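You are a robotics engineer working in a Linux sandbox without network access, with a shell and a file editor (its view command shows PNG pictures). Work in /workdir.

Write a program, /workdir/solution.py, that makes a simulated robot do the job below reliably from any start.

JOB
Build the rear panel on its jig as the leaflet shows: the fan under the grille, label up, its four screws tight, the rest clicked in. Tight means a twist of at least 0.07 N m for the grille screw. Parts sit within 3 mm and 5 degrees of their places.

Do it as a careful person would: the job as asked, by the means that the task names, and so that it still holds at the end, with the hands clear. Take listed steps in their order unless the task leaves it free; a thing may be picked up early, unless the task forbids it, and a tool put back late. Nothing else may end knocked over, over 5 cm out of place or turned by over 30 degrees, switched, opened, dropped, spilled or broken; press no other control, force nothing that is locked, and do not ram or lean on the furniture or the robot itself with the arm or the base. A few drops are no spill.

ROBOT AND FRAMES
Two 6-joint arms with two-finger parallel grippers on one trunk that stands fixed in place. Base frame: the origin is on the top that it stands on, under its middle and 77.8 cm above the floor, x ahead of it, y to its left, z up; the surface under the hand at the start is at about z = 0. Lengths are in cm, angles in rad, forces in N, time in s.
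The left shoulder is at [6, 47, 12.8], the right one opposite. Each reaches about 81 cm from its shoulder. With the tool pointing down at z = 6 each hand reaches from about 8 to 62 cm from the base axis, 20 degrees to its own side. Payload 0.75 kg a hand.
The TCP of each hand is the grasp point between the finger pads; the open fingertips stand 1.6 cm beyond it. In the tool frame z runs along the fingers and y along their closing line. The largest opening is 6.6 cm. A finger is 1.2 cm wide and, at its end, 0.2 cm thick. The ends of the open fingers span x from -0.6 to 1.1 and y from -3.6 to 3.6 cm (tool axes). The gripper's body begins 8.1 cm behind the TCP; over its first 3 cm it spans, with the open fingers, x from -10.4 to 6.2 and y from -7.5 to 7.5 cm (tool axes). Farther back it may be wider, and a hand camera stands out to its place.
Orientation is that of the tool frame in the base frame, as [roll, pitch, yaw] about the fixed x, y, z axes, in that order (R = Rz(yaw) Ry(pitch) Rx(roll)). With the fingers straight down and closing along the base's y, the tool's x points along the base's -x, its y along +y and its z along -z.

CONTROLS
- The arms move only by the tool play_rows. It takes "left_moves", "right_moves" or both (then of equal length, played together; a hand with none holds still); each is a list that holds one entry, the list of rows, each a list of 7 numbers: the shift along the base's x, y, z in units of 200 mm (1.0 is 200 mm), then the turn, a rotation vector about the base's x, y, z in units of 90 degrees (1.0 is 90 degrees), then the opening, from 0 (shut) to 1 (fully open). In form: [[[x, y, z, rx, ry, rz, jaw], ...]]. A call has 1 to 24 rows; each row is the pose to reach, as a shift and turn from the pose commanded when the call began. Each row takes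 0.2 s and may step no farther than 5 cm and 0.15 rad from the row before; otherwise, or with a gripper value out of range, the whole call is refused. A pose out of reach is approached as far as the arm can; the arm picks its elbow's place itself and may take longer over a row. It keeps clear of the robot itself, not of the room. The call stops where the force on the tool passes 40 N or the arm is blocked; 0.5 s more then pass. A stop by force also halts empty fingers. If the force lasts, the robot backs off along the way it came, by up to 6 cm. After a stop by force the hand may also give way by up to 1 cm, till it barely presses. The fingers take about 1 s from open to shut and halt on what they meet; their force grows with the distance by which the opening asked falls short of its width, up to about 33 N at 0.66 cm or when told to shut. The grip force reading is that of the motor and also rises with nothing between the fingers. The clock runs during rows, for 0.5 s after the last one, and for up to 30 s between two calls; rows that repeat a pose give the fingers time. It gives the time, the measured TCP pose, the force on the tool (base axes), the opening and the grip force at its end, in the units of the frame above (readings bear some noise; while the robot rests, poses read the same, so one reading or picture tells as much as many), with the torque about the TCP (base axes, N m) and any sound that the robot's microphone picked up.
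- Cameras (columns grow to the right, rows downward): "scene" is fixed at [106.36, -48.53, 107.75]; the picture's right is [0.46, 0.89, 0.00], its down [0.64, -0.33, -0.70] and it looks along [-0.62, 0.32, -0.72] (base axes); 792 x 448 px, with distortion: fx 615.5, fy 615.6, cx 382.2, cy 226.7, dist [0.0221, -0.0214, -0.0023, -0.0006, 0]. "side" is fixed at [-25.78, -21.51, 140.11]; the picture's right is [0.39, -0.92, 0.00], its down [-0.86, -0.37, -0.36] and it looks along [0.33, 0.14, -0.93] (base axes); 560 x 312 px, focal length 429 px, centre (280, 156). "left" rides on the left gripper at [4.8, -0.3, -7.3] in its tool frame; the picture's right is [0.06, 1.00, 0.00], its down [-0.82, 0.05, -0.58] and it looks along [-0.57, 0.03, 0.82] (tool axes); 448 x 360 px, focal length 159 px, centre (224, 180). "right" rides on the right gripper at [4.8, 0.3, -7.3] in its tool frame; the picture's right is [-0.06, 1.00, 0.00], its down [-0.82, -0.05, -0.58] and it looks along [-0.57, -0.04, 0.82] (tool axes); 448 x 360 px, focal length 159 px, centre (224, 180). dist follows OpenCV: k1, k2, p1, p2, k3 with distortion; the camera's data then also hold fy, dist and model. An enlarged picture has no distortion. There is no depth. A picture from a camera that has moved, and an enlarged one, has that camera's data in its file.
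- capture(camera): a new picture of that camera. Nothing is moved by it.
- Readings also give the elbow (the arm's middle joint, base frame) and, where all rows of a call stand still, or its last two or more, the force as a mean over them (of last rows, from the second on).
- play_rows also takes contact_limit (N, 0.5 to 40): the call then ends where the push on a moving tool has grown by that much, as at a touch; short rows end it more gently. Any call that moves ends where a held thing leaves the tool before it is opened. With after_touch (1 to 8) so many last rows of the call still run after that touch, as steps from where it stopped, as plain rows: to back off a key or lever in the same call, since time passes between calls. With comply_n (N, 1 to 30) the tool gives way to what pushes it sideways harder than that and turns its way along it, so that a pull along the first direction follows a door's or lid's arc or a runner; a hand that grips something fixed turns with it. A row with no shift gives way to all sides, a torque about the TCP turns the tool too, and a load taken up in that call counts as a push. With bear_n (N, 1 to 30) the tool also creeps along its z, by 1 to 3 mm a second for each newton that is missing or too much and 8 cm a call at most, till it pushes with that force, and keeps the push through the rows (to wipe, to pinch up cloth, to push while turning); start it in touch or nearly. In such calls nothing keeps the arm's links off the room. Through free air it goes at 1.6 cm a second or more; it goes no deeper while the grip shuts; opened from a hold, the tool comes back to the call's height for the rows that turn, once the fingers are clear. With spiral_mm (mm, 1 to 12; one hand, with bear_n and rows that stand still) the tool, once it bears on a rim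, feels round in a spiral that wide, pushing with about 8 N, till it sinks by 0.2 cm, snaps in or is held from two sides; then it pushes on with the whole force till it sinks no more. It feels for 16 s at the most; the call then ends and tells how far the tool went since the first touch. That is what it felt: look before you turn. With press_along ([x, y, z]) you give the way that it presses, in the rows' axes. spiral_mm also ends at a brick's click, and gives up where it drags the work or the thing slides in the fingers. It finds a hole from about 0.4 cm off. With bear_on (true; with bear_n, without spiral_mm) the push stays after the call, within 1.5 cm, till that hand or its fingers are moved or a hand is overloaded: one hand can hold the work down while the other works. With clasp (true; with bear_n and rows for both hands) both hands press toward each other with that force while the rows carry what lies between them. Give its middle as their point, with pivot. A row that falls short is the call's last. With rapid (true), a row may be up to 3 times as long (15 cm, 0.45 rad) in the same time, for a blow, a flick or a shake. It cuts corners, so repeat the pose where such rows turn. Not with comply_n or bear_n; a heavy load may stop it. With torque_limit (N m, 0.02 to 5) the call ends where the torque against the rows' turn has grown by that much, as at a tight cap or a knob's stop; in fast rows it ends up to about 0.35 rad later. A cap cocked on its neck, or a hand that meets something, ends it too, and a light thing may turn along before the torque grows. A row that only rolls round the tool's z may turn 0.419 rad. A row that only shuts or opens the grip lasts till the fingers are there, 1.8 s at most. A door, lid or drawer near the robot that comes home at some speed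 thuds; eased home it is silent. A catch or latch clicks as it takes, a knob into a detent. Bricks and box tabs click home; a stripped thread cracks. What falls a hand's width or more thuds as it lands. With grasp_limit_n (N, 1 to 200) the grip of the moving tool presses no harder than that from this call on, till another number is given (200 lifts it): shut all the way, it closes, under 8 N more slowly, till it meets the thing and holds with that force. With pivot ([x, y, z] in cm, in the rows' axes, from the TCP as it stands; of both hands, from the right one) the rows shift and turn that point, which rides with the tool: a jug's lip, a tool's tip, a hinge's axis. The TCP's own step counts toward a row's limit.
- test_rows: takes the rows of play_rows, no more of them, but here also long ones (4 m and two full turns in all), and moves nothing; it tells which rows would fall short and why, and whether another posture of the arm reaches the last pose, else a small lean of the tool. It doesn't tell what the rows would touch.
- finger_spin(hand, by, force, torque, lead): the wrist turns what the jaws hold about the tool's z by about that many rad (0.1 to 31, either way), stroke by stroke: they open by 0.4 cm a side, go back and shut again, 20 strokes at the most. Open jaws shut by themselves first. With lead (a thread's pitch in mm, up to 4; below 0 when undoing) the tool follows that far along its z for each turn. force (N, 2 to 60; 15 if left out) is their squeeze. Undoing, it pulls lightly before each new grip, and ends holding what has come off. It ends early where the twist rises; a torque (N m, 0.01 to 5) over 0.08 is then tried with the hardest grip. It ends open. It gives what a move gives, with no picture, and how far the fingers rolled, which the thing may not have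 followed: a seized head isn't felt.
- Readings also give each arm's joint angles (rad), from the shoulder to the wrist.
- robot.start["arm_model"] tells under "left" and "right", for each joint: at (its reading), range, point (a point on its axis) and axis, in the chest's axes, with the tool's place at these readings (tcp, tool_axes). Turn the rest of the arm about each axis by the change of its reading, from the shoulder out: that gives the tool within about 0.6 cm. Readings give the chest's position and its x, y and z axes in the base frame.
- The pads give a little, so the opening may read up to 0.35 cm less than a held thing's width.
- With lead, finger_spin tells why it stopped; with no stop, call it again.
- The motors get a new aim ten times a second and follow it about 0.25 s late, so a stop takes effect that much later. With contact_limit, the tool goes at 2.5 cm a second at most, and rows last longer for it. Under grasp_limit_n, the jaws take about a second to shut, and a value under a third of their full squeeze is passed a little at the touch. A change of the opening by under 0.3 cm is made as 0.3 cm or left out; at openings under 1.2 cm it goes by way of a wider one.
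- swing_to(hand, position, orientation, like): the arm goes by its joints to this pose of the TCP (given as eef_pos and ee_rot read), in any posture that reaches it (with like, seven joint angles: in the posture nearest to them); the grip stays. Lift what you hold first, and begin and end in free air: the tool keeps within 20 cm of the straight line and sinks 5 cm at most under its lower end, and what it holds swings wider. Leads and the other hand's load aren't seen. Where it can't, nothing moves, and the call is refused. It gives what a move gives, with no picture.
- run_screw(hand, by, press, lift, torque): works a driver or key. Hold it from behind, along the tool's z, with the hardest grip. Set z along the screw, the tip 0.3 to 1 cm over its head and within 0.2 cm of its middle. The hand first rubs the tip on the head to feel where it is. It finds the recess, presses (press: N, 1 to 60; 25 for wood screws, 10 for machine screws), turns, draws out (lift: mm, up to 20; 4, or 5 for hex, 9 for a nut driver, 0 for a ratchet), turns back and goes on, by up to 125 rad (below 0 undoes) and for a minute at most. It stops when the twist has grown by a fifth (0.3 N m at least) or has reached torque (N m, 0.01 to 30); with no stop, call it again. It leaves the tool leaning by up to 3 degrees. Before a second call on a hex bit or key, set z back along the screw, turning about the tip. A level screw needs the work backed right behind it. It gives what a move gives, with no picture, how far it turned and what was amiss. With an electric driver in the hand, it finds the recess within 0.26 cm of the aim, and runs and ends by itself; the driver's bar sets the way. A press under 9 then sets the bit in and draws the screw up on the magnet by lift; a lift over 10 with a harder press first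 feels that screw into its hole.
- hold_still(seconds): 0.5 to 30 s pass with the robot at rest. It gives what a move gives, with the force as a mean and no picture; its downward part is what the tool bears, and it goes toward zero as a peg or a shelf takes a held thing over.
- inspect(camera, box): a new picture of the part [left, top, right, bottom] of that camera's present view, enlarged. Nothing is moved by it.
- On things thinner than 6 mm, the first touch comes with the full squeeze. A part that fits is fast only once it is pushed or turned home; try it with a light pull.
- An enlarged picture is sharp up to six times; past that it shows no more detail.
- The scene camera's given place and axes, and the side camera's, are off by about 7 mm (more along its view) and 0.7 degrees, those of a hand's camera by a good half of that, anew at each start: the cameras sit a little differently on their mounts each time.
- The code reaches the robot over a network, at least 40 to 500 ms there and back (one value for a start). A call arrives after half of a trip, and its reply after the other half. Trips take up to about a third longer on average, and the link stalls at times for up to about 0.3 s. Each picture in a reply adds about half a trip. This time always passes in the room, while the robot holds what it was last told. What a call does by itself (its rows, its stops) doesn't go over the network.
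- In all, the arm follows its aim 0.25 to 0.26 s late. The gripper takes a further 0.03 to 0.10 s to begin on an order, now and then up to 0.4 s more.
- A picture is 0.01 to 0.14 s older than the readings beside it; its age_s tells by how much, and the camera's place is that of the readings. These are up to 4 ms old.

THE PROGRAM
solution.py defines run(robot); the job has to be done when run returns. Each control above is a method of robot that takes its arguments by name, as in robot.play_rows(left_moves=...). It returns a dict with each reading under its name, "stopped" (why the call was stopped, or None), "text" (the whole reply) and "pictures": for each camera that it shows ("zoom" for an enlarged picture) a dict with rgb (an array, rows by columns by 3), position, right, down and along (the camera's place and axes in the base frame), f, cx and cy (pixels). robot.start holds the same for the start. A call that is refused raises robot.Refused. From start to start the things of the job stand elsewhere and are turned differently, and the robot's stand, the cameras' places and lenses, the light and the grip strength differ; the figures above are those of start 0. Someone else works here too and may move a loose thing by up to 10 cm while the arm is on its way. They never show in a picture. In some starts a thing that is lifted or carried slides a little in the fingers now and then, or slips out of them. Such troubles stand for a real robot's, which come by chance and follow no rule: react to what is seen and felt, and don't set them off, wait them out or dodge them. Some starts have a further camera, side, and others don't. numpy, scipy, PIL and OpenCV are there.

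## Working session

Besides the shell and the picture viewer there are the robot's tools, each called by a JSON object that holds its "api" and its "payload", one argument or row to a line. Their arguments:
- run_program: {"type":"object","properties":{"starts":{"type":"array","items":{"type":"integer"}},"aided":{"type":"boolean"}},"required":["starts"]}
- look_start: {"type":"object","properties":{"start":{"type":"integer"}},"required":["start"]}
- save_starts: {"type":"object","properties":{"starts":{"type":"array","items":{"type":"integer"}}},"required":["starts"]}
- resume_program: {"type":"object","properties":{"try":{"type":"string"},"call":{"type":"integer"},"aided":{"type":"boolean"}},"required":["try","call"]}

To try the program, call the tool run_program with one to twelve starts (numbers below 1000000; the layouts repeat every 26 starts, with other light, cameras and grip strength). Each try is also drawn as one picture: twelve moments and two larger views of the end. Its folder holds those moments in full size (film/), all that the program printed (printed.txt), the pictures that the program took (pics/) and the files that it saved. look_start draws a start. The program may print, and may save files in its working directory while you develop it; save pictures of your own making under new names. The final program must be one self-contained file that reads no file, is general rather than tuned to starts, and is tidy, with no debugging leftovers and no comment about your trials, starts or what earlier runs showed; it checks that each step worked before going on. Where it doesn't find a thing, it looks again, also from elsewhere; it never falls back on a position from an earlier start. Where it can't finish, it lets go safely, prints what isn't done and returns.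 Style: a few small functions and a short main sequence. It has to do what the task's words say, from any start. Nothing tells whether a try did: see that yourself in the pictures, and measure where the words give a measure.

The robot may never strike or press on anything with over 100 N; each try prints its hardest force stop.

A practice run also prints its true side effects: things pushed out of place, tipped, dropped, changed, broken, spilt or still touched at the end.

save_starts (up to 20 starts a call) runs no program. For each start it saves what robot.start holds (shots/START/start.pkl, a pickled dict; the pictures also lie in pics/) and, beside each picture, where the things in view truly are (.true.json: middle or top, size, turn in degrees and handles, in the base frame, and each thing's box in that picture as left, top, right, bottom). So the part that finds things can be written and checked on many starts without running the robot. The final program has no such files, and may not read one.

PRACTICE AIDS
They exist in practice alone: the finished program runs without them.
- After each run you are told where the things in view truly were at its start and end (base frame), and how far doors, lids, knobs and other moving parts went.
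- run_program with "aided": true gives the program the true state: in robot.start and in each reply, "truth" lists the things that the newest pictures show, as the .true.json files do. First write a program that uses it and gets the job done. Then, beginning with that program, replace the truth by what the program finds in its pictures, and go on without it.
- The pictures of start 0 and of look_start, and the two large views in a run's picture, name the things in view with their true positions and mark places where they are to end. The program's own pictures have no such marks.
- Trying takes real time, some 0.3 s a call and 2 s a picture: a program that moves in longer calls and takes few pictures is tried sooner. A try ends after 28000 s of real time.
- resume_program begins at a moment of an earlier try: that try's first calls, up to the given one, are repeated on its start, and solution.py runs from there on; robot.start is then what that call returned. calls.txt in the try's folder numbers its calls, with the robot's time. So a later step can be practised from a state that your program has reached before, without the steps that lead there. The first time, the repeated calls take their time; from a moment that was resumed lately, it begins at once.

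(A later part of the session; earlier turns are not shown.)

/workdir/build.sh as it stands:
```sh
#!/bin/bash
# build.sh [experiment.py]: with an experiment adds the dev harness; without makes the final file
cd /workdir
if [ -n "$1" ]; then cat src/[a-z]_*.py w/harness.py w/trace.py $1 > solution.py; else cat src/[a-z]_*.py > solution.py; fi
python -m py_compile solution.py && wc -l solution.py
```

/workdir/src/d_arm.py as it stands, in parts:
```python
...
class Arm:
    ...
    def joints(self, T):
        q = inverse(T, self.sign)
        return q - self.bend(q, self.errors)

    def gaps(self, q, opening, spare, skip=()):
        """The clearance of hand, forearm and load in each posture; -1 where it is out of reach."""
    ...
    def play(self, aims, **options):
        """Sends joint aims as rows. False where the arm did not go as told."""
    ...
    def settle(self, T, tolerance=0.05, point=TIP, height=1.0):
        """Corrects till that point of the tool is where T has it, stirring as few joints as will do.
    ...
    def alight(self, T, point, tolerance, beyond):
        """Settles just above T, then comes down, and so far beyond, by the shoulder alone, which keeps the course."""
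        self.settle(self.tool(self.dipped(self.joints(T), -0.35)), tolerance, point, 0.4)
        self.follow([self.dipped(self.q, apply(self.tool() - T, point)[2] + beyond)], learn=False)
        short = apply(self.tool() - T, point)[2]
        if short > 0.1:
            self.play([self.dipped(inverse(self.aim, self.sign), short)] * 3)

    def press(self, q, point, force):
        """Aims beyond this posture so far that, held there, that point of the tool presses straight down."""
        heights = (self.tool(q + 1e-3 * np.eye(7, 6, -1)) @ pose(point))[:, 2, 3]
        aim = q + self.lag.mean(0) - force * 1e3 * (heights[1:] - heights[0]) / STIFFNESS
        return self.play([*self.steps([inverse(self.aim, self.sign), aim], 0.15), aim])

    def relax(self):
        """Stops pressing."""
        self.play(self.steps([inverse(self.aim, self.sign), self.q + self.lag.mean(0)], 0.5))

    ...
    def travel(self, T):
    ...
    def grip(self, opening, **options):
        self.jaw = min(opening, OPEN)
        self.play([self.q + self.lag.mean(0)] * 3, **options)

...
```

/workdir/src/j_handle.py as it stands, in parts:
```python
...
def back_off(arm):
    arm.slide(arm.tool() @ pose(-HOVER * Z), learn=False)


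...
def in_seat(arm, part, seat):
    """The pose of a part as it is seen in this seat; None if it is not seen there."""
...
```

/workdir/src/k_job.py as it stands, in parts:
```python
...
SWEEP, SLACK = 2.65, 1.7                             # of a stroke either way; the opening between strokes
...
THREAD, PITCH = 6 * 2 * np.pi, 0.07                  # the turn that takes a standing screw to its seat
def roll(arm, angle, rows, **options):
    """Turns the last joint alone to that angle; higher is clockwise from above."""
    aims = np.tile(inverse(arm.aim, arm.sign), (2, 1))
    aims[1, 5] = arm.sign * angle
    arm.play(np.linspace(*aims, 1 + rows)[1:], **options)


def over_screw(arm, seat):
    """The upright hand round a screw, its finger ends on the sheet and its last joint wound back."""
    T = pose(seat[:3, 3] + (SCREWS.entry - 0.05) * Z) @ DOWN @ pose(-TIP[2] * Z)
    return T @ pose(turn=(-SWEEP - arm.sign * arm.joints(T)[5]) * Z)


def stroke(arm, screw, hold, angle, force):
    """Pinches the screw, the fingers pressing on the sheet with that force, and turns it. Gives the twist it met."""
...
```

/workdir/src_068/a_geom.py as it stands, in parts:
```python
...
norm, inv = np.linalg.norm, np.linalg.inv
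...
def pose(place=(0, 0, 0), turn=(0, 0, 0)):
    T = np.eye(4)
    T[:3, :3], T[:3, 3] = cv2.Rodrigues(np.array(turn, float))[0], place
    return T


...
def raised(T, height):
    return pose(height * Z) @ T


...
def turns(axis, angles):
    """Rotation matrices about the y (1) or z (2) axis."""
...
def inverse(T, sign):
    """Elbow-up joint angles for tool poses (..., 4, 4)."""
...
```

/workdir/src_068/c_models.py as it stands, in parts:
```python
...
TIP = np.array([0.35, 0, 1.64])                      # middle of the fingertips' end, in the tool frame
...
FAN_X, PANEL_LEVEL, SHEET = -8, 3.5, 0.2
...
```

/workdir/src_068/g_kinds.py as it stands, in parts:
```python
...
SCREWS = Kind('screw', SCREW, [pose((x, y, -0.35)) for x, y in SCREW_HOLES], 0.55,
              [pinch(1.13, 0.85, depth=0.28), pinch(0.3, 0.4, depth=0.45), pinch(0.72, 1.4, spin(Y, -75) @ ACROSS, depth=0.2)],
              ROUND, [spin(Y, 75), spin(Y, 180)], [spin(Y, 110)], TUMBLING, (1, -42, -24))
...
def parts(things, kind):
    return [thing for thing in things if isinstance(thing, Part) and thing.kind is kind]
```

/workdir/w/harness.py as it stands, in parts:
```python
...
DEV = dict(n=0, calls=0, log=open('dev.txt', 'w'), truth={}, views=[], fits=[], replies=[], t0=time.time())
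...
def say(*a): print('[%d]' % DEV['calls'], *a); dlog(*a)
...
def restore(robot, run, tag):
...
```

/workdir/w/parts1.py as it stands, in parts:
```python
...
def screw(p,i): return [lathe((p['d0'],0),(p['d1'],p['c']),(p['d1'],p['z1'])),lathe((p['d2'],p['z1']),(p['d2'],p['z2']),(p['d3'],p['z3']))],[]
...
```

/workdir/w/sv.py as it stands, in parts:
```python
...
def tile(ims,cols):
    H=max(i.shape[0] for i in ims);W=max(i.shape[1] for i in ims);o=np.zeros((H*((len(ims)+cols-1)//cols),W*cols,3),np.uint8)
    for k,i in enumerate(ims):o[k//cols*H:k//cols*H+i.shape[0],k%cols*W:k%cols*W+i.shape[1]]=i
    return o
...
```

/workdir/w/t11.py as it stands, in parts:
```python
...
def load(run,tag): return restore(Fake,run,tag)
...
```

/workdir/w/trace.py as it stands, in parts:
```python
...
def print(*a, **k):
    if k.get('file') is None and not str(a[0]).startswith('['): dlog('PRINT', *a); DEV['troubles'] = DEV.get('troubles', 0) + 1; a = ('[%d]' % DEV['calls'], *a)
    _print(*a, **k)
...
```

```bash
cd /workdir && cat > w/t26.py <<'E'
import pickle, numpy as np, collections
np.set_printoptions(precision=3, suppress=True, linewidth=220)
S = pickle.load(open('/tmp/tq.pkl', 'rb')); B = collections.defaultdict(list); out = []
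for s in S:
    r = s['rows']; ex = (s['y0'] - r[:, 5] + 150) % 360 - 150; M = r[:, [6, 8, 9]]; m = M.mean(1); lag = r[:, 4]
    if np.isnan(ex).any(): print('nan', s['run']); continue
    slip = np.degrees(r[:13, 3] - r[0, 3]) - (ex[:13] - ex[0]); slip -= slip[2:5].mean()
    i = np.argmax(slip[3:] > 2.5) + 3; base = m[1:5].mean(); e0 = ex[i - 1]
    for j in range(1, 13): B[int(r[0, 1]), j - i].append((ex[j] - e0, m[j] - base, lag[j] - lag[1:5].mean()))
    c = np.arange(14, 29, 2)
    out.append(np.r_[r[0, 1], e0, base, ex[12] - e0, ex[c] - e0, m[c] - base, M[c, 0] - base])
    B['sd'].append(M.std(1, ddof=1).mean()); B['first'].append((M[:, 0] - M[:, 2])[c].mean())
print('noise', np.mean(B.pop('sd')), 'first minus last', np.mean(B.pop('first')))
for f in (3, 12, 26):
    print('force', f)
    for k in range(-4, 6):
        v = np.array(B[f, k]); 
        if len(v) > 3: print('  step', k, 'n', len(v), 'angle %.1f' % v[:, 0].mean(), 'M %.3f +- %.3f' % (v[:, 1].mean(), v[:, 1].std()), 'lag %.4f' % v[:, 2].mean())
o = np.array(out); print('onset', np.sort(o[:, 1])); print('base', o[:, 2].mean(), o[:, 2].std(), np.sort(o[:, 2])[[0, -1]])
print('cycle forces 3 3 12 3 26 3 26 3'); print('angle past onset: mean', o[:, 3:12].mean(0), '\n min', o[:, 3:12].min(0), '\n max', o[:, 3:12].max(0))
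print('net M mean', o[:, 12:20].mean(0), '\n sd', o[:, 12:20].std(0), '\n min', o[:, 12:20].min(0))
E
python w/t26.py
```

```text
noise 0.025162395728843486 first minus last 0.045590277777777785
force 3
  step -4 n 18 angle -42.1 M 0.003 +- 0.026 lag 0.0002
  step -3 n 18 angle -27.8 M 0.017 +- 0.030 lag 0.0017
  step -2 n 18 angle -13.7 M 0.026 +- 0.039 lag 0.0014
  step -1 n 18 angle 0.0 M 0.012 +- 0.026 lag 0.0013
  step 0 n 18 angle 7.7 M 0.034 +- 0.030 lag 0.0023
  step 1 n 18 angle 12.1 M 0.026 +- 0.035 lag 0.0030
  step 2 n 18 angle 16.1 M 0.029 +- 0.036 lag 0.0022
  step 3 n 17 angle 17.5 M 0.018 +- 0.028 lag 0.0011
  step 4 n 16 angle 17.9 M 0.022 +- 0.038 lag 0.0021
  step 5 n 12 angle 18.1 M 0.030 +- 0.041 lag 0.0035
force 12
  step -4 n 9 angle -41.9 M 0.017 +- 0.034 lag 0.0005
  step -3 n 9 angle -27.9 M 0.018 +- 0.016 lag 0.0014
  step -2 n 9 angle -13.8 M 0.017 +- 0.032 lag 0.0038
  step -1 n 9 angle 0.0 M 0.006 +- 0.018 lag 0.0005
  step 0 n 9 angle 9.0 M -0.003 +- 0.022 lag 0.0023
  step 1 n 9 angle 14.7 M -0.015 +- 0.032 lag 0.0023
  step 2 n 9 angle 21.7 M -0.007 +- 0.028 lag 0.0006
  step 3 n 9 angle 28.1 M -0.019 +- 0.040 lag 0.0010
  step 4 n 8 angle 35.6 M -0.021 +- 0.023 lag -0.0002
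  step 5 n 4 angle 44.8 M -0.029 +- 0.050 lag -0.0013
force 26
  step -4 n 9 angle -41.6 M 0.005 +- 0.026 lag 0.0007
  step -3 n 9 angle -27.4 M 0.001 +- 0.028 lag 0.0006
  step -2 n 9 angle -13.3 M 0.017 +- 0.027 lag 0.0011
  step -1 n 9 angle 0.0 M 0.010 +- 0.028 lag 0.0015
  step 0 n 9 angle 7.4 M -0.013 +- 0.049 lag 0.0007
  step 1 n 9 angle 12.1 M 0.002 +- 0.042 lag 0.0021
  step 2 n 9 angle 17.2 M 0.031 +- 0.037 lag 0.0025
  step 3 n 9 angle 21.7 M 0.025 +- 0.046 lag 0.0043
  step 4 n 9 angle 24.3 M -0.032 +- 0.056 lag -0.0009
  step 5 n 9 angle 27.7 M -0.012 +- 0.064 lag -0.0003
onset [-8. -8. -7. -2. -1.  3.  3.  3.  4.  5.  7.  7.  7.  8.  8.  9.  9. 10. 13. 14. 15. 16. 16. 19. 21. 22. 23. 25. 26. 28. 29. 32. 36. 39. 48. 60.]
base 0.07530092592592594 0.04284813513244008 [0.006 0.159]
cycle forces 3 3 12 3 26 3 26 3
angle past onset: mean [26.444 31.028 34.556 43.972 46.417 54.278 54.694 61.611 62.   ] 
 min [ 3.  7. 13. 13. 14. 21. 21. 34. 35.] 
 max [ 62.  62.  77.  83.  86. 108. 109. 114. 114.]
net M mean [0.02  0.03  0.025 0.025 0.051 0.03  0.055 0.04 ] 
 sd [0.053 0.052 0.054 0.054 0.045 0.043 0.047 0.054] 
 min [-0.087 -0.098 -0.083 -0.103 -0.036 -0.08  -0.041 -0.12 ]
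```

```bash
cd /workdir && grep -n "checkpoint t1" runs/069_start5/dev.txt runs/069_start0/dev.txt runs/069_start24/dev.txt && cat > exp/ladder.py <<'E'
def seen_yaw(arm, seat):
    arm.robot.inspect(camera=arm.side, box=[150, 60, 300, 180])
    ts = [t for t in DEV['truth'] if t['name'] == 'grille screw' and norm(np.array(t['centre'][:2]) - seat[:2, 3]) < 1.5]
    return ts[0]['yaw'] if ts else np.nan
def trial(arm, seat, hold, force, rate, angle, limit, y0, jaw=0):
    roll(arm, -SWEEP, 1 + int((arm.sign * arm.q[5] + SWEEP) / 0.39))
    arm.alight(hold, TIP * Z, 0.08, 0); arm.jaw = jaw; arm.press(arm.q, TIP, force); fz = arm.thrust
    aims = np.tile(inverse(arm.aim, arm.sign), (2, 1)); aims[1, 5] = arm.sign * (angle - SWEEP)
    done = arm.play(np.linspace(*aims, 1 + int(np.ceil(angle / rate / .2)))[1:], torque_limit=limit)
    p = [r for r in DEV['replies'][-2:]][1 if done else 0]
    out = '%.2f:%s%.1f/%d/%.2f' % (limit, '-' if done else 'T', arm.sign * arm.q[5] + SWEEP, (y0 - seen_yaw(arm, seat) + 150) % 360 - 150, p[arm.side + '_moment'][2])
    if not done and not DEV.get('shown'): DEV['shown'] = 1; say(p['stopped'])
    arm.relax(); arm.grip(SLACK); return out
def experiment(robot):
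    arms, things, jig = restore(robot, RUN, 't1'); mounted = raised(jig.T, PANEL_LEVEL)
    for k, (force, rate) in enumerate(WAYS):
        seat = mounted @ SCREWS.seats[k]; screw = min(parts(things, SCREWS), key=lambda p: norm(p.T[:3, 3] - seat[:3, 3]))
        arm = max(arms, key=lambda arm: arm.gaps(arm.joints(over_screw(arm, seat))[None], SLACK, 0, arm.things)[0])
        arm.jaw = SLACK; arm.travel(raised(over_screw(arm, seat), 2))
        seen = in_seat(arm, screw, seat); hold = over_screw(arm, pose((*seen[:2, 3], seat[2, 3])))
        arm.settle(raised(hold, 0.8), point=TIP * Z); y0 = seen_yaw(arm, seat); mid = hold @ pose(-TIP[0] * X)
        while screw.turned < THREAD - 6: stroke(arm, screw, hold @ pose(-0.1 * X), min(2 * SWEEP, THREAD - 5.5 - screw.turned), 3)
        say('force', force, 'rate', rate, 'free', *[trial(arm, seat, mid, force, rate, 1.2, L, y0) for L in (.03, .05, .07, .1)])
        say('    seat', *[trial(arm, seat, mid, force, rate, 2, L, y0) for L in (.07, .07, .07, .09, .11, .13, .16, .2, .25, .3)])
        back_off(arm)
RUN, WAYS = '069_start5', [(3, .4), (3, 1), (3, 2), (14, 1)]
E
./build.sh exp/ladder.py
```

```text
runs/069_start5/dev.txt:722:[425] checkpoint t1 425
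runs/069_start0/dev.txt:965:[561] checkpoint t1 561
runs/069_start24/dev.txt:777:[450] checkpoint t1 450
1801 solution.py
```

{"api": "resume_program", "payload": {
  "try": "069_start5",
  "call": 425,
  "aided": true
}}

```text
start 5: the program ran to its end; ended at 1890 s after 816 calls; force stops 0; side effects: none; picture: runs/070_start5/film.png
truly, at the start (base frame, cm): exhaust fan middle [29.9, 38.7, 1.3], turned -150.0 degrees; rear panel middle [39.8, 2.8, 0.8], turned -93.0 degrees; grille screw middle [14.8, -22.4, 0.4], turned 128.0 degrees; grille screw middle [12.2, -4.1, 0.4], turned 27.0 degrees; grille screw middle [2.3, -18.2, 0.4], turned 84.0 degrees; grille screw middle [25.7, -18.8, 0.4], turned -121.0 degrees; power inlet middle [11.5, 19.2, 1.3], turned -43.0 degrees; snap-in rocker middle [37.5, 40.1, 0.8], turned 69.0 degrees; port blank middle [40.1, 27.3, 0.9], turned -101.0 degrees; grommet middle [26.9, -34.0, 0.7], turned -10.0 degrees; grommet middle [4.3, -13.1, 0.7], turned -69.0 degrees; slot blank middle [22.2, 29.3, 0.9], turned -39.0 degrees; slot blank middle [32.6, 26.0, 0.9], turned -10.0 degrees; slot blank middle [10.1, 4.2, 0.9], turned 99.0 degrees; slot blank middle [47.1, 35.9, 0.9], turned -14.0 degrees; cross screwdriver middle [34.5, -23.6, 10.1], turned -90.0 degrees
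truly, at the end (base frame, cm): exhaust fan middle [25.8, 11.0, 2.3], turned -90.0 degrees; rear panel middle [25.8, 3.0, 4.3], turned -90.0 degrees; grille screw middle [28.3, 13.5, 3.4], turned 177.0 degrees; grille screw middle [23.3, 13.5, 3.4], turned -101.0 degrees; grille screw middle [23.3, 8.5, 3.4], turned -135.0 degrees; grille screw middle [28.3, 8.5, 3.4], turned 159.0 degrees; power inlet middle [11.5, 19.2, 1.3], turned -43.0 degrees; snap-in rocker middle [37.5, 40.1, 0.8], turned 69.0 degrees; port blank middle [40.1, 27.3, 0.9], turned -101.0 degrees; grommet middle [26.9, -34.0, 0.7], turned -10.0 degrees; grommet middle [4.3, -13.1, 0.7], turned -69.0 degrees; slot blank middle [22.2, 29.3, 0.9], turned -39.0 degrees; slot blank middle [32.6, 26.0, 0.9], turned -10.0 degrees; slot blank middle [10.1, 4.2, 0.9], turned 99.0 degrees; slot blank middle [47.1, 35.9, 0.9], turned -14.0 degrees; exhaust fan rotor middle [25.8, 11.0, 2.2], turned to -0.6 degrees (shut 0.0, open 360.0)
truly, parts that move: exhaust fan rotor turns from 0 (shut) to 360 (open) degrees: 0 at the start, -0.6 to 0.8 on the way, -0.6 at the end; way bar (green end pushed in: it drives in; red: o slides from -5 (shut) to 5 (open) mm: 5 at the start, 5 to 5 on the way, 5 at the end; electric cross screwdriver shaft turns from 0 (shut) to 360 (open) degrees: 0 at the start, 0 to 0 on the way, 0 at the end
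[495] stopped in row 3 (left hand): the torque grew by the amount asked; the commanded pose is now the measured one
[536] force 3 rate 0.4 free 0.03:T0.1/15/-0.07 0.05:T0.2/26/-0.07 0.07:T0.6/57/-0.08 0.10:T1.0/115/-0.06
[647]     seat 0.07:T1.0/175/-0.07 0.07:T0.4/195/-0.11 0.07:-2.0/-51/0.11 0.09:T1.1/10/-0.04 0.11:T0.5/23/0.00 0.13:T0.6/36/-0.06 0.16:-2.0/37/0.08 0.20:-2.0/39/0.06 0.25:-2.0/41/0.03 0.30:-2.0/42/0.12
[743] force 3 rate 1 free 0.03:T0.5/40/0.01 0.05:-1.2/108/0.06 0.07:-1.2/176/0.01 0.10:-1.2/-117/0.09
[846]     seat 0.07:-2.0/-4/0.07 0.07:T0.3/15/-0.09 0.07:T0.4/21/-0.05 0.09:T0.1/21/-0.10 0.11:-2.0/35/0.06 0.13:-2.0/43/0.08 0.16:-2.0/44/0.06 0.20:-2.0/44/0.06 0.25:-2.0/45/0.04 0.30:-2.0/45/0.07
[933] force 3 rate 2 free 0.03:T0.2/30/-0.01 0.05:-1.2/98/0.03 0.07:-1.2/165/0.12 0.10:-1.2/-127/0.06
[1022]     seat 0.07:-2.0/-16/0.02 0.07:-2.0/28/0.07 0.07:T0.2/28/-0.07 0.09:T1.2/30/0.02 0.11:T0.7/30/-0.05 0.13:-2.0/31/0.11 0.16:-2.0/31/0.03 0.20:-2.0/38/0.11 0.25:-2.0/38/0.06 0.30:-2.0/39/0.09
[1127] force 14 rate 1 free 0.03:T0.3/27/-0.01 0.05:T0.7/68/-0.04 0.07:T1.0/121/0.03 0.10:T1.0/177/-0.02
[1240]     seat 0.07:T0.8/-135/-0.06 0.07:T0.6/-102/-0.04 0.07:T0.4/-81/-0.04 0.09:T0.6/-45/-0.03 0.11:T0.5/-16/-0.06 0.13:T1.2/46/-0.09 0.16:-2.0/69/0.07 0.20:-2.0/73/0.05 0.25:-2.0/80/0.10 0.30:-2.0/80/0.07
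[1241] real 881 s, 1241 calls
```

```bash
cd /workdir
python - <<'E'
import json,glob
for f in glob.glob('/workdir/shots/24/pics/*.true.json')[:4]:
    d=json.load(open(f)); d=d if isinstance(d,list) else d.get('things',d)
    for t in d:
        if 'driver' in t['name'] or 'way bar' in t['name']: print(f[-22:],t)
E
ls shots/24/pics; grep -m2 SEATED runs/069_start24/dev.txt | cut -c1-150;  grep "FITTED screw" runs/069_start24/dev.txt
```

```text
ics/000_side.true.json {'name': 'cross screwdriver', 'centre': [29.5, -33.6, 10.1], 'size': [3.2, 2.8, 19.0], 'yaw': -90.0, 'tilt': 1, 'foot_top_z': [0.6, 19.6], 'box': [371, 86, 389, 110]}
cs/000_scene.true.json {'name': 'cross screwdriver', 'centre': [29.5, -33.6, 10.1], 'size': [3.2, 2.8, 19.0], 'yaw': -90.0, 'tilt': 1, 'foot_top_z': [0.6, 19.6]}
cs/000_right.true.json {'name': 'cross screwdriver', 'centre': [29.5, -33.6, 10.1], 'size': [3.2, 2.8, 19.0], 'yaw': -90.0, 'tilt': 1, 'foot_top_z': [0.6, 19.6], 'box': [109, 107, 156, 139]}
ics/000_left.true.json {'name': 'cross screwdriver', 'centre': [29.5, -33.6, 10.1], 'size': [3.2, 2.8, 19.0], 'yaw': -90.0, 'tilt': 1, 'foot_top_z': [0.6, 19.6]}
000_left.json
000_left.png
000_left.true.json
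000_right.json
000_right.png
000_right.true.json
000_scene.json
000_scene.png
000_scene.true.json
000_side.json
000_side.png
000_side.true.json
[243] SEATED fan [ 0.01 -0.08 -0.02 -0.17  0.04 -0.07] ([20.8, 1.0, 2.3], -90.0, 0)
[264] SEATED panel [-0.   -0.   -0.06  0.17 -0.47  0.26] ([20.8, -7.0, 4.3], -90.0, 0)
[321] FITTED screw [18.76  3.49  3.85] ([18.3, 3.5, 3.8], 68.0, 0)
[354] FITTED screw [23.7  -1.57  3.85] ([23.3, -1.5, 3.8], 153.0, 0)
[389] FITTED screw [23.76  3.43  3.85] ([23.3, 3.5, 3.8], -142.0, 0)
[450] FITTED screw [18.7  -1.51  3.85] ([18.3, -1.5, 3.8], -64.0, 0)
```

```bash
cd /workdir; wc -l src/*.py; ls exp w | head -100
```

```text
  111 src/a_geom.py
  218 src/b_vision.py
   64 src/c_models.py
  283 src/d_arm.py
  116 src/e_calib.py
   25 src/f_room.py
   74 src/g_kinds.py
  201 src/h_find.py
  110 src/i_plan.py
  235 src/j_handle.py
  154 src/k_job.py
 1591 total
exp:
e1.py
e10.py
e11.py
e12.py
e13.py
e14.py
e15.py
e16.py
e17.py
e18.py
e19.py
e2.py
e20.py
e21.py
e3.py
e4.py
e5.py
e6.py
e7.py
e8.py
e9.py
full.py
ladder.py
p1.py
p2.py
p3.py
p4.py
p5.py
s1.py
s2.py
torque.py

w:
__pycache__
at.py
ba1.py
ba2.py
c.sh
cal1.pkl
cal1.py
cal5.pkl
dbg.py
dv.py
ed.py
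fing.py
fing2.py
fing3.py
fit0.py
fr1.py
fr2.py
harness.py
id.pkl
j_handle_old.py
kin1.pkl
kin1.py
layouts.pkl
lg.sh
lib0.py
lib1.py
m.png
m2.png
models0.py
mont.py
o1.txt
o2.txt
par1.pkl
par2.pkl
parts1.py
pick.py
screwviews.pkl
src_ctx4
sum.py
sum.txt
sv.py
t.py
t1.py
t10.py
t11.py
t12.py
t13.py
t14.py
t15.py
t16.py
t17.py
t18.py
t19.py
t2.py
t20.py
t21.py
t22.py
t23.py
t24.py
t25.py
t26.py
t3.py
t4.py
t5.py
t6.py
t7.py
```

```bash
cd /workdir; cat src/k_job.py; cat src/j_handle.py
```

```text
# ---------------------------------------------------------------- tightening

SWEEP, SLACK = 2.65, 1.7                             # of a stroke either way; the opening between strokes
TWIST, MOST_TWIST = 0.10, 0.35                       # N m read at a tight screw, the wrist's friction included; to stop at
THREAD, PITCH = 6 * 2 * np.pi, 0.07                  # the turn that takes a standing screw to its seat


def roll(arm, angle, rows, **options):
    """Turns the last joint alone to that angle; higher is clockwise from above."""
    aims = np.tile(inverse(arm.aim, arm.sign), (2, 1))
    aims[1, 5] = arm.sign * angle
    arm.play(np.linspace(*aims, 1 + rows)[1:], **options)


def over_screw(arm, seat):
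    """The upright hand round a screw, its finger ends on the sheet and its last joint wound back."""
    T = pose(seat[:3, 3] + (SCREWS.entry - 0.05) * Z) @ DOWN @ pose(-TIP[2] * Z)
    return T @ pose(turn=(-SWEEP - arm.sign * arm.joints(T)[5]) * Z)


def stroke(arm, screw, hold, angle, force):
    """Pinches the screw, the fingers pressing on the sheet with that force, and turns it. Gives the twist it met."""
    roll(arm, -SWEEP, 1 + int((arm.sign * arm.q[5] + SWEEP) / 0.39))
    arm.alight(hold, TIP * Z, 0.08, 0)
    arm.jaw = 0
    arm.press(arm.q, TIP, force)
    gripped = arm.opening > 0.7
    if gripped:
        roll(arm, angle - SWEEP, 10 + int(2 * angle), torque_limit=MOST_TWIST)
        screw.turned += arm.sign * arm.q[5] + SWEEP
    twist = arm.twist
    if force > 10:
        arm.relax()
    arm.grip(SLACK)
    if not gripped:
        back_off(arm)
        raise Trouble('the fingers miss the screw')
    return twist


def tighten(arms, doubt, screw, seat):
    """Runs a screw down with the fingers, then tightens it in the middle of their pads, where they hold best."""
    arm = max(arms, key=lambda arm: arm.gaps(arm.joints(over_screw(arm, seat))[None], SLACK, 0, arm.things)[0])
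    arm.jaw, twists = SLACK, [0, 0, 0]
    arm.travel(raised(over_screw(arm, seat), 2))
    seen = in_seat(arm, screw, raised(seat, -PITCH * min(screw.turned, THREAD) / 2 / np.pi))
    if seen is None and doubt > 1:
        raise Lost(screw)
    hold = over_screw(arm, seat if seen is None else pose((*seen[:2, 3], seat[2, 3])))
    arm.settle(raised(hold, 0.8), point=TIP * Z)
    while screw.turned < THREAD - 1:
        stroke(arm, screw, hold @ pose(-0.1 * X), min(2 * SWEEP, THREAD - screw.turned), 3)
    while np.mean(twists[-3:]) < TWIST and len(twists) < 10:
        stroke(arm, screw, hold @ pose(-TIP[0] * X), 1.1, 26)
        twists.append(stroke(arm, screw, hold @ pose(-TIP[0] * X), 0.8, 3))
    back_off(arm)
    seen = in_seat(arm, screw, raised(seat, -PITCH * THREAD / 2 / np.pi))
    screw.tight = np.mean(twists[-3:]) >= TWIST and (seen is None or seen[2, 3] < screw.T[2, 3] + 0.2)


# ---------------------------------------------------------------- the job

PATIENCE = 30                                        # tries at one step


def loose(things, kind):
    return [part for part in parts(things, kind) if not part.home]


def install(arms, doubt, kind, seat):
    """Moves a part of this kind toward the seat, and into it if it can."""
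    things = arms[0].things
    if not loose(things, kind):
        search(arms, things, seat[:3, 3], [kind])
    choice = sorted(loose(things, kind), key=lambda part: norm(part.middle() - seat[:3, 3]))
    if not choice:
        raise Trouble('no %s is to be found' % kind.name)
    move(arms, doubt, choice[doubt // 2 % len(choice)], seat, True)


def pending(things, mounted):
    """The steps that are not done, in the leaflet's order: each a name, a function and its arguments."""
    for part in [part for kind in KINDS for part in loose(things, kind)]:
        if ground(things, part.middle()) == 1 and part.kind is not PANELS:
            yield 'clear the jig', move, part, mounted @ part.kind.seats[0], False
    for kind in KINDS:
        seated = {number: part for number, seat in enumerate(kind.seats) for part in parts(things, kind)
                  if part.home and norm((part.T - mounted @ seat)[:3, 3]) < 1}
        for number, seat in enumerate(kind.seats):
            if number not in seated:
                yield 'fit %s %d' % (kind.name, number + 1), install, kind, mounted @ seat
        for number, seat in enumerate(kind.seats if kind is SCREWS else []):
            if number not in seated or not seated[number].tight:
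                yield 'tighten screw %d' % (number + 1), tighten, seated.get(number), mounted @ seat


def free_hands(arms):
    """Lifts a hand that is left close to something, and puts down what it holds."""
    for arm in arms:
        if arm.gaps(arm.q[None], arm.opening, 0)[0] < 0.5:
            arm.slide(raised(arm.tool(), HOVER), learn=False)
        if arm.load:
            put_aside(arm)


def build(arms, things, mounted):
    """Takes the first open step till none is left. After a mishap it frees the hands and finds what was lost."""
    tries, doubts, lost = Counter(), Counter(), []
    while pending_step := next(pending(things, mounted), None):
        name, step, *arguments = pending_step
        tries[name] += 1
        if tries[name] > PATIENCE:
            return
        try:
            laden = any(arm.load for arm in arms)
            free_hands(arms)
            if lost:
                search(arms, things, lost[-1].middle(), [lost.pop().kind])
            elif not laden:
                step(arms, doubts[name], *arguments)
        except (Trouble, arms[0].robot.Refused) as trouble:
            print('%s: %s' % (name, trouble))
            doubts[name] += 1
            if isinstance(trouble, Lost):
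                things.remove(trouble.part)
                lost.append(trouble.part)


def withdraw(arms):
    """Puts down what is still held and parks both arms, as far as that can be done."""
    for step in (free_hands, lambda arms: park(arms[0]), lambda arms: park(arms[1])):
        try:
            step(arms)
        except (Trouble, arms[0].robot.Refused) as trouble:
            print('While withdrawing:', trouble)


def run(robot):
    unknown = unknown_things()
    things = robot_things() + unknown
    arms = [Arm(robot, side, things) for side in ('left', 'right')]
    try:
        wake(arms)
        jig = calibrate(arms, things)
        survey(arms, things, jig, unknown)
        mounted = raised(jig.T, PANEL_LEVEL)
        build(arms, things, mounted)
        undone = [name for name, *_ in pending(things, mounted)]
    except (Trouble, robot.Refused) as trouble:
        undone = ['the panel, as %s' % trouble]
    withdraw(arms)
    print('Not done: ' + ', '.join(undone) if undone else 'The rear panel is built.')


# ---------------------------------------------------------------- picking up and setting down

IN_HAND = np.array([0.15, 0.08, 0.1, 0.04, 0.1, 0.04])         # how far a part may shift as it is pinched
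CLOSE_BY = np.array([0.1, 0.1, 0.03, 0.005, 0.005, 0.005])      # how far the calibration may be off


def watch(arm, part, margin=1.5):
    """An enlarged view of the part, with what may stand in front of it."""
    view = arm.look(part.middle(), 2 * part.shape.radius + margin)
    view.blockers += [(thing.shape, thing.T) for thing in arm.things if thing is not part
                      and thing.shape.distance(apply(inv(thing.T), part.middle())) < part.shape.radius + 5]
    return view


def trusted(fit, part, share):
    """Whether a fit finds that share of the edges. The panel's flanges fit anywhere along it, so its holes must too."""
    return fit.share > share and (part.kind is not PANELS or fit.crosswise > 0.62)


def locate(arm, part):
    """Measures afresh where a loose part lies."""
    fit = seek(watch(arm, part, 3), part.shape, part.T, ON_BENCH)
    if not trusted(fit, part, 0.3 if part.kind is SCREWS else 0.55) or fit.crosswise < 0.6 * fit.share:
        raise Lost(part)
    part.T = fit.T


def in_fingers(arm, view, spread):
    """The load's fit in the view, also tried nearer and farther."""
    part, axes = arm.load, arm.tool() @ pose(TIP - 0.5 * Z)
    T = seek(view, part.shape, part.T, spread, axes).T
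    line = apply(T, part.shape.middle) - view.T[:3, 3]
    return max((Fit(view, part.shape, part.T, spread, (3, 2, 2), axes, pose(share * line) @ T)
                for share in np.linspace(-0.04, 0.04, 7)), key=lambda fit: fit.snug - fit.strain / 3)


def gauge(arm):
    """Measures how the load sits in the fingers."""
    part, view = arm.load, watch(arm, arm.load)
    fit = in_fingers(arm, view, IN_HAND)
    if not trusted(fit, part, 0.45):
        wider = in_fingers(arm, view, 3 * IN_HAND)
        fit = wider if wider.share + wider.crosswise > fit.share + fit.crosswise + 0.2 else fit
    if not trusted(fit, part, 0.3):
        raise Trouble('the %s sits askew in the fingers' % part.kind.name)
    part.T, arm.held = fit.T, inv(arm.tool()) @ fit.T


def back_off(arm):
    arm.slide(arm.tool() @ pose(-HOVER * Z), learn=False)


def pick(part, arm, grip, width):
    arm.jaw = gape(width)
    arm.travel(part.T @ grip @ pose(-HOVER * Z))
    locate(arm, part)
    hold = part.T @ grip
    over = bottom(hold, fingers(arm.jaw, 0, 1).points) - bottom(part.T, part.shape.points)
    arm.settle(hold @ pose(-1.5 * Z), 0.1)
    arm.slide(raised(hold, 0.35 - min(over, 0.35)), 0.2, learn=False)
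    if over > 0.35:
        arm.settle(hold, 0.08)
    else:
        arm.alight(raised(hold, -over), TIP, 0.08, 0.05)
    arm.grip(0)
    if arm.opening < max(width - 1.2, SHUT):
        arm.grip(gape(width))
        back_off(arm)
        raise Lost(part)
    arm.load, arm.held, arm.pinch = part, inv(arm.tool()) @ part.T, max(width, arm.opening)
    arm.slide(raised(arm.tool(), HOVER))


def hold_at(arm, T, tolerance):
    arm.settle(T @ inv(arm.held), tolerance, arm.held[:3, 3])


def let_go(arm):
    arm.load = None
    arm.grip(gape(arm.pinch))
    back_off(arm)


def set_down(arm, T):
    part = arm.load
    arm.travel(raised(T, HOVER) @ inv(arm.held))
    hold_at(arm, raised(T, 0.5), 0.15)
    arm.slide(T @ inv(arm.held), 0.2, learn=False)
    let_go(arm)
    if not any(np.isclose(T[2, 2], rest[2, 2]) for rest in part.kind.rests):
        raise Lost(part)                             # it topples, so it is looked for afresh
    locate(arm, part)


def handiest(arm, places):
    """Of these poses and their twins, the one in which the load is best put down as it is held."""
    costs, twins = hold_costs(arm, arm.load, places, inv(arm.held)[None], np.array([arm.pinch]), -0.15)
    if not np.isfinite(costs).any():
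        raise Trouble('the %s cannot be put down as it is held' % arm.load.kind.name)
    best = (costs[:, 0] + 0.03 * norm(places[:, :3, 3] - arm.load.T[:3, 3], axis=1)).argmin()
    return places[best] @ arm.load.kind.twins[twins[best, 0]]


def put_aside(arm):
    set_down(arm, handiest(arm, stages(arm.load, arm.things)))


def move(arms, doubt, part, seat, direct):
    """Moves the part to a spot from which its seat is easier to get to; with direct, into the seat if it can."""
    planned = plan(arms, part, seat, direct, doubt)
    if not planned:
        arm, grip, width = makeshift(arms, part)
        pick(part, arm, grip, width)
        return put_aside(arm)
    arm, grip, part.T, target, final = planned
    pick(part, arm, part.kind.grips[grip], part.kind.widths[grip])
    gauge(arm)
    return fit_in(arm, seat) if final else set_down(arm, target)


# ---------------------------------------------------------------- fitting

def sighted(arm, seat):
    """The load's seat as the camera sees it from here, going by the panel or the jig, and most by its own rim."""
    base = [thing for thing in arm.things if thing.shape is JIG or thing.shape is PANEL and thing.home][-1]
    kind, T = arm.load.kind, base.T
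    view = arm.look(seat[:3, 3], 2 * kind.shape.radius + 6)
    view.blockers += [(thing.shape, thing.T) for thing in arm.things if isinstance(thing, Part) and thing is not base
                      and (thing is arm.load or thing.home and thing.kind is not FANS)]
    for spread, reach in ((CLOSE_BY, np.inf), (CLOSE_BY * (1, 1, 0.3, 0.2, 0.2, 1), kind.shape.radius)):
        view.scope = raised(seat, kind.entry)[:3, 3], reach
        fit = seek(view, base.shape, T, spread, pose(seat[:3, 3]))
        T = fit.T if fit.share > 0.4 else T
    return T @ inv(base.T) @ seat


def height(arm, seat):
    """How far the load's foot is above the seat."""
    return (arm.tool() @ arm.held)[2, 3] - seat[2, 3]


def lay_in(arm, seat):
    hold_at(arm, raised(seat, arm.load.kind.entry + 0.4), 0.08)
    arm.slide(raised(seat, -0.1) @ inv(arm.held), 0.15, learn=False)
    return height(arm, seat) < 0.35


def press_home(arm, point, depth):
    """Presses that point of the tool harder and harder toward a place so far below, till something snaps."""
    q = arm.joints(raised(arm.tool(), -depth))
    for force in range(15, 60, 5):
        if 'snap' in arm.said or arm.thrust > 30 or not arm.press(q, point, force):
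            break
    snapped = 'snap' in arm.said
    arm.relax()
    return snapped


def thumb(arm, seat):
    """Lets go of a part that slides in the fingers, and presses on its top with their ends."""
    part, tool = arm.load, seat @ inv(arm.held)
    T = pose(seat[:3, 3] - apply(tool, TIP)) @ tool
    T = raised(T, seat[2, 3] + part.shape.points[:, 2].max() - bottom(T, finger_section(0, 0)))
    let_go(arm)
    arm.grip(arm.pinch - 0.7)
    arm.alight(T, TIP, 0.08, 0.1)
    if not press_home(arm, TIP, 0):
        raise Trouble('the %s does not click' % part.kind.name)
    return True


def click_in(arm, seat):
    """Feels a part into its hole and presses it home."""
    hold_at(arm, raised(seat, arm.load.kind.entry + 0.25), 0.05)
    arm.play([inverse(arm.aim, arm.sign)] * 3, bear_n=10, spiral_mm=4, press_along=[0, 0, -1])
    if 'snap' in arm.said or height(arm, seat) < 0.65 and press_home(arm, arm.held[:3, 3], height(arm, seat)):
        return True
    return arm.pinch > 2 and height(arm, seat) < 0.25 and thumb(arm, seat)


def stand_in(arm, seat):
    """Lowers a screw into its hole."""
    arm.alight(raised(seat, SCREWS.entry) @ inv(arm.held), arm.held[:3, 3], 0.04, SCREWS.entry)
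    for _ in range(2):
        if height(arm, seat) > 0.12:
            aim = inverse(arm.aim, arm.sign)
            arm.play(np.linspace(aim, arm.dipped(aim, 0.4), 4))
    gauge(arm)
    return height(arm, seat) < 0.25 and arm.load.T[2, 2] > 0.98


def in_seat(arm, part, seat):
    """The pose of a part as it is seen in this seat; None if it is not seen there."""
    part.T = seat
    view = watch(arm, part)
    view.blockers += [(COVER, panel.T) for panel in at_home(arm.things, PANELS)]
    fit = seek(view, part.shape, seat, (0.06, 0.06, 0.2, 0.03, 0.03, 0.02))
    return fit.T if trusted(fit, part, 0.5) else None


def check_seat(arm, part, seat):
    """Looks whether a part that was let go sits in its seat, if need be from other sides too."""
    for turn in (0, 35, -70):
        if turn:
            arm.slide(raised(arm.tool(), 1) @ spin(Z, turn), 1)
        seen = in_seat(arm, part, seat)
        if seen is not None and norm(apply(seen, part.shape.points) - apply(seat, part.shape.points), axis=1).max() < 0.35:
            return
    if seen is None:
        raise Lost(part)
    part.T = seen
    raise Trouble('the %s does not sit right' % part.kind.name)


def fit_in(arm, seat):
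    """Puts the load into its seat and lets go. After a miss it also aims nearer and farther."""
    part, kind = arm.load, arm.load.kind
    enter = {FANS: lay_in, PANELS: lay_in, SCREWS: stand_in}.get(kind, click_in)
    seat = handiest(arm, seat[None])
    arm.travel(raised(seat, kind.entry + 2) @ inv(arm.held))
    for aside in (0, 0, -0.12, 0.12, 0):
        gauge(arm)
        hold_at(arm, raised(seat, kind.entry + 0.8), 0.15)
        gauge(arm)
        aim = seat if kind is PANELS else sighted(arm, seat)
        ahead = spin(Z, heading(seat[:3, 3] - arm.camera(arm.q, arm.errors)[:3, 3]))[:3, 0]
        if enter(arm, pose(aside * ahead) @ aim):
            let_go(arm)
            check_seat(arm, part, aim)
            part.T, part.home = seat, True
            return
        arm.slide(raised(arm.tool(), kind.entry + 0.8 - height(arm, seat)), learn=False)
    raise Trouble('the %s does not go in' % kind.name)
```

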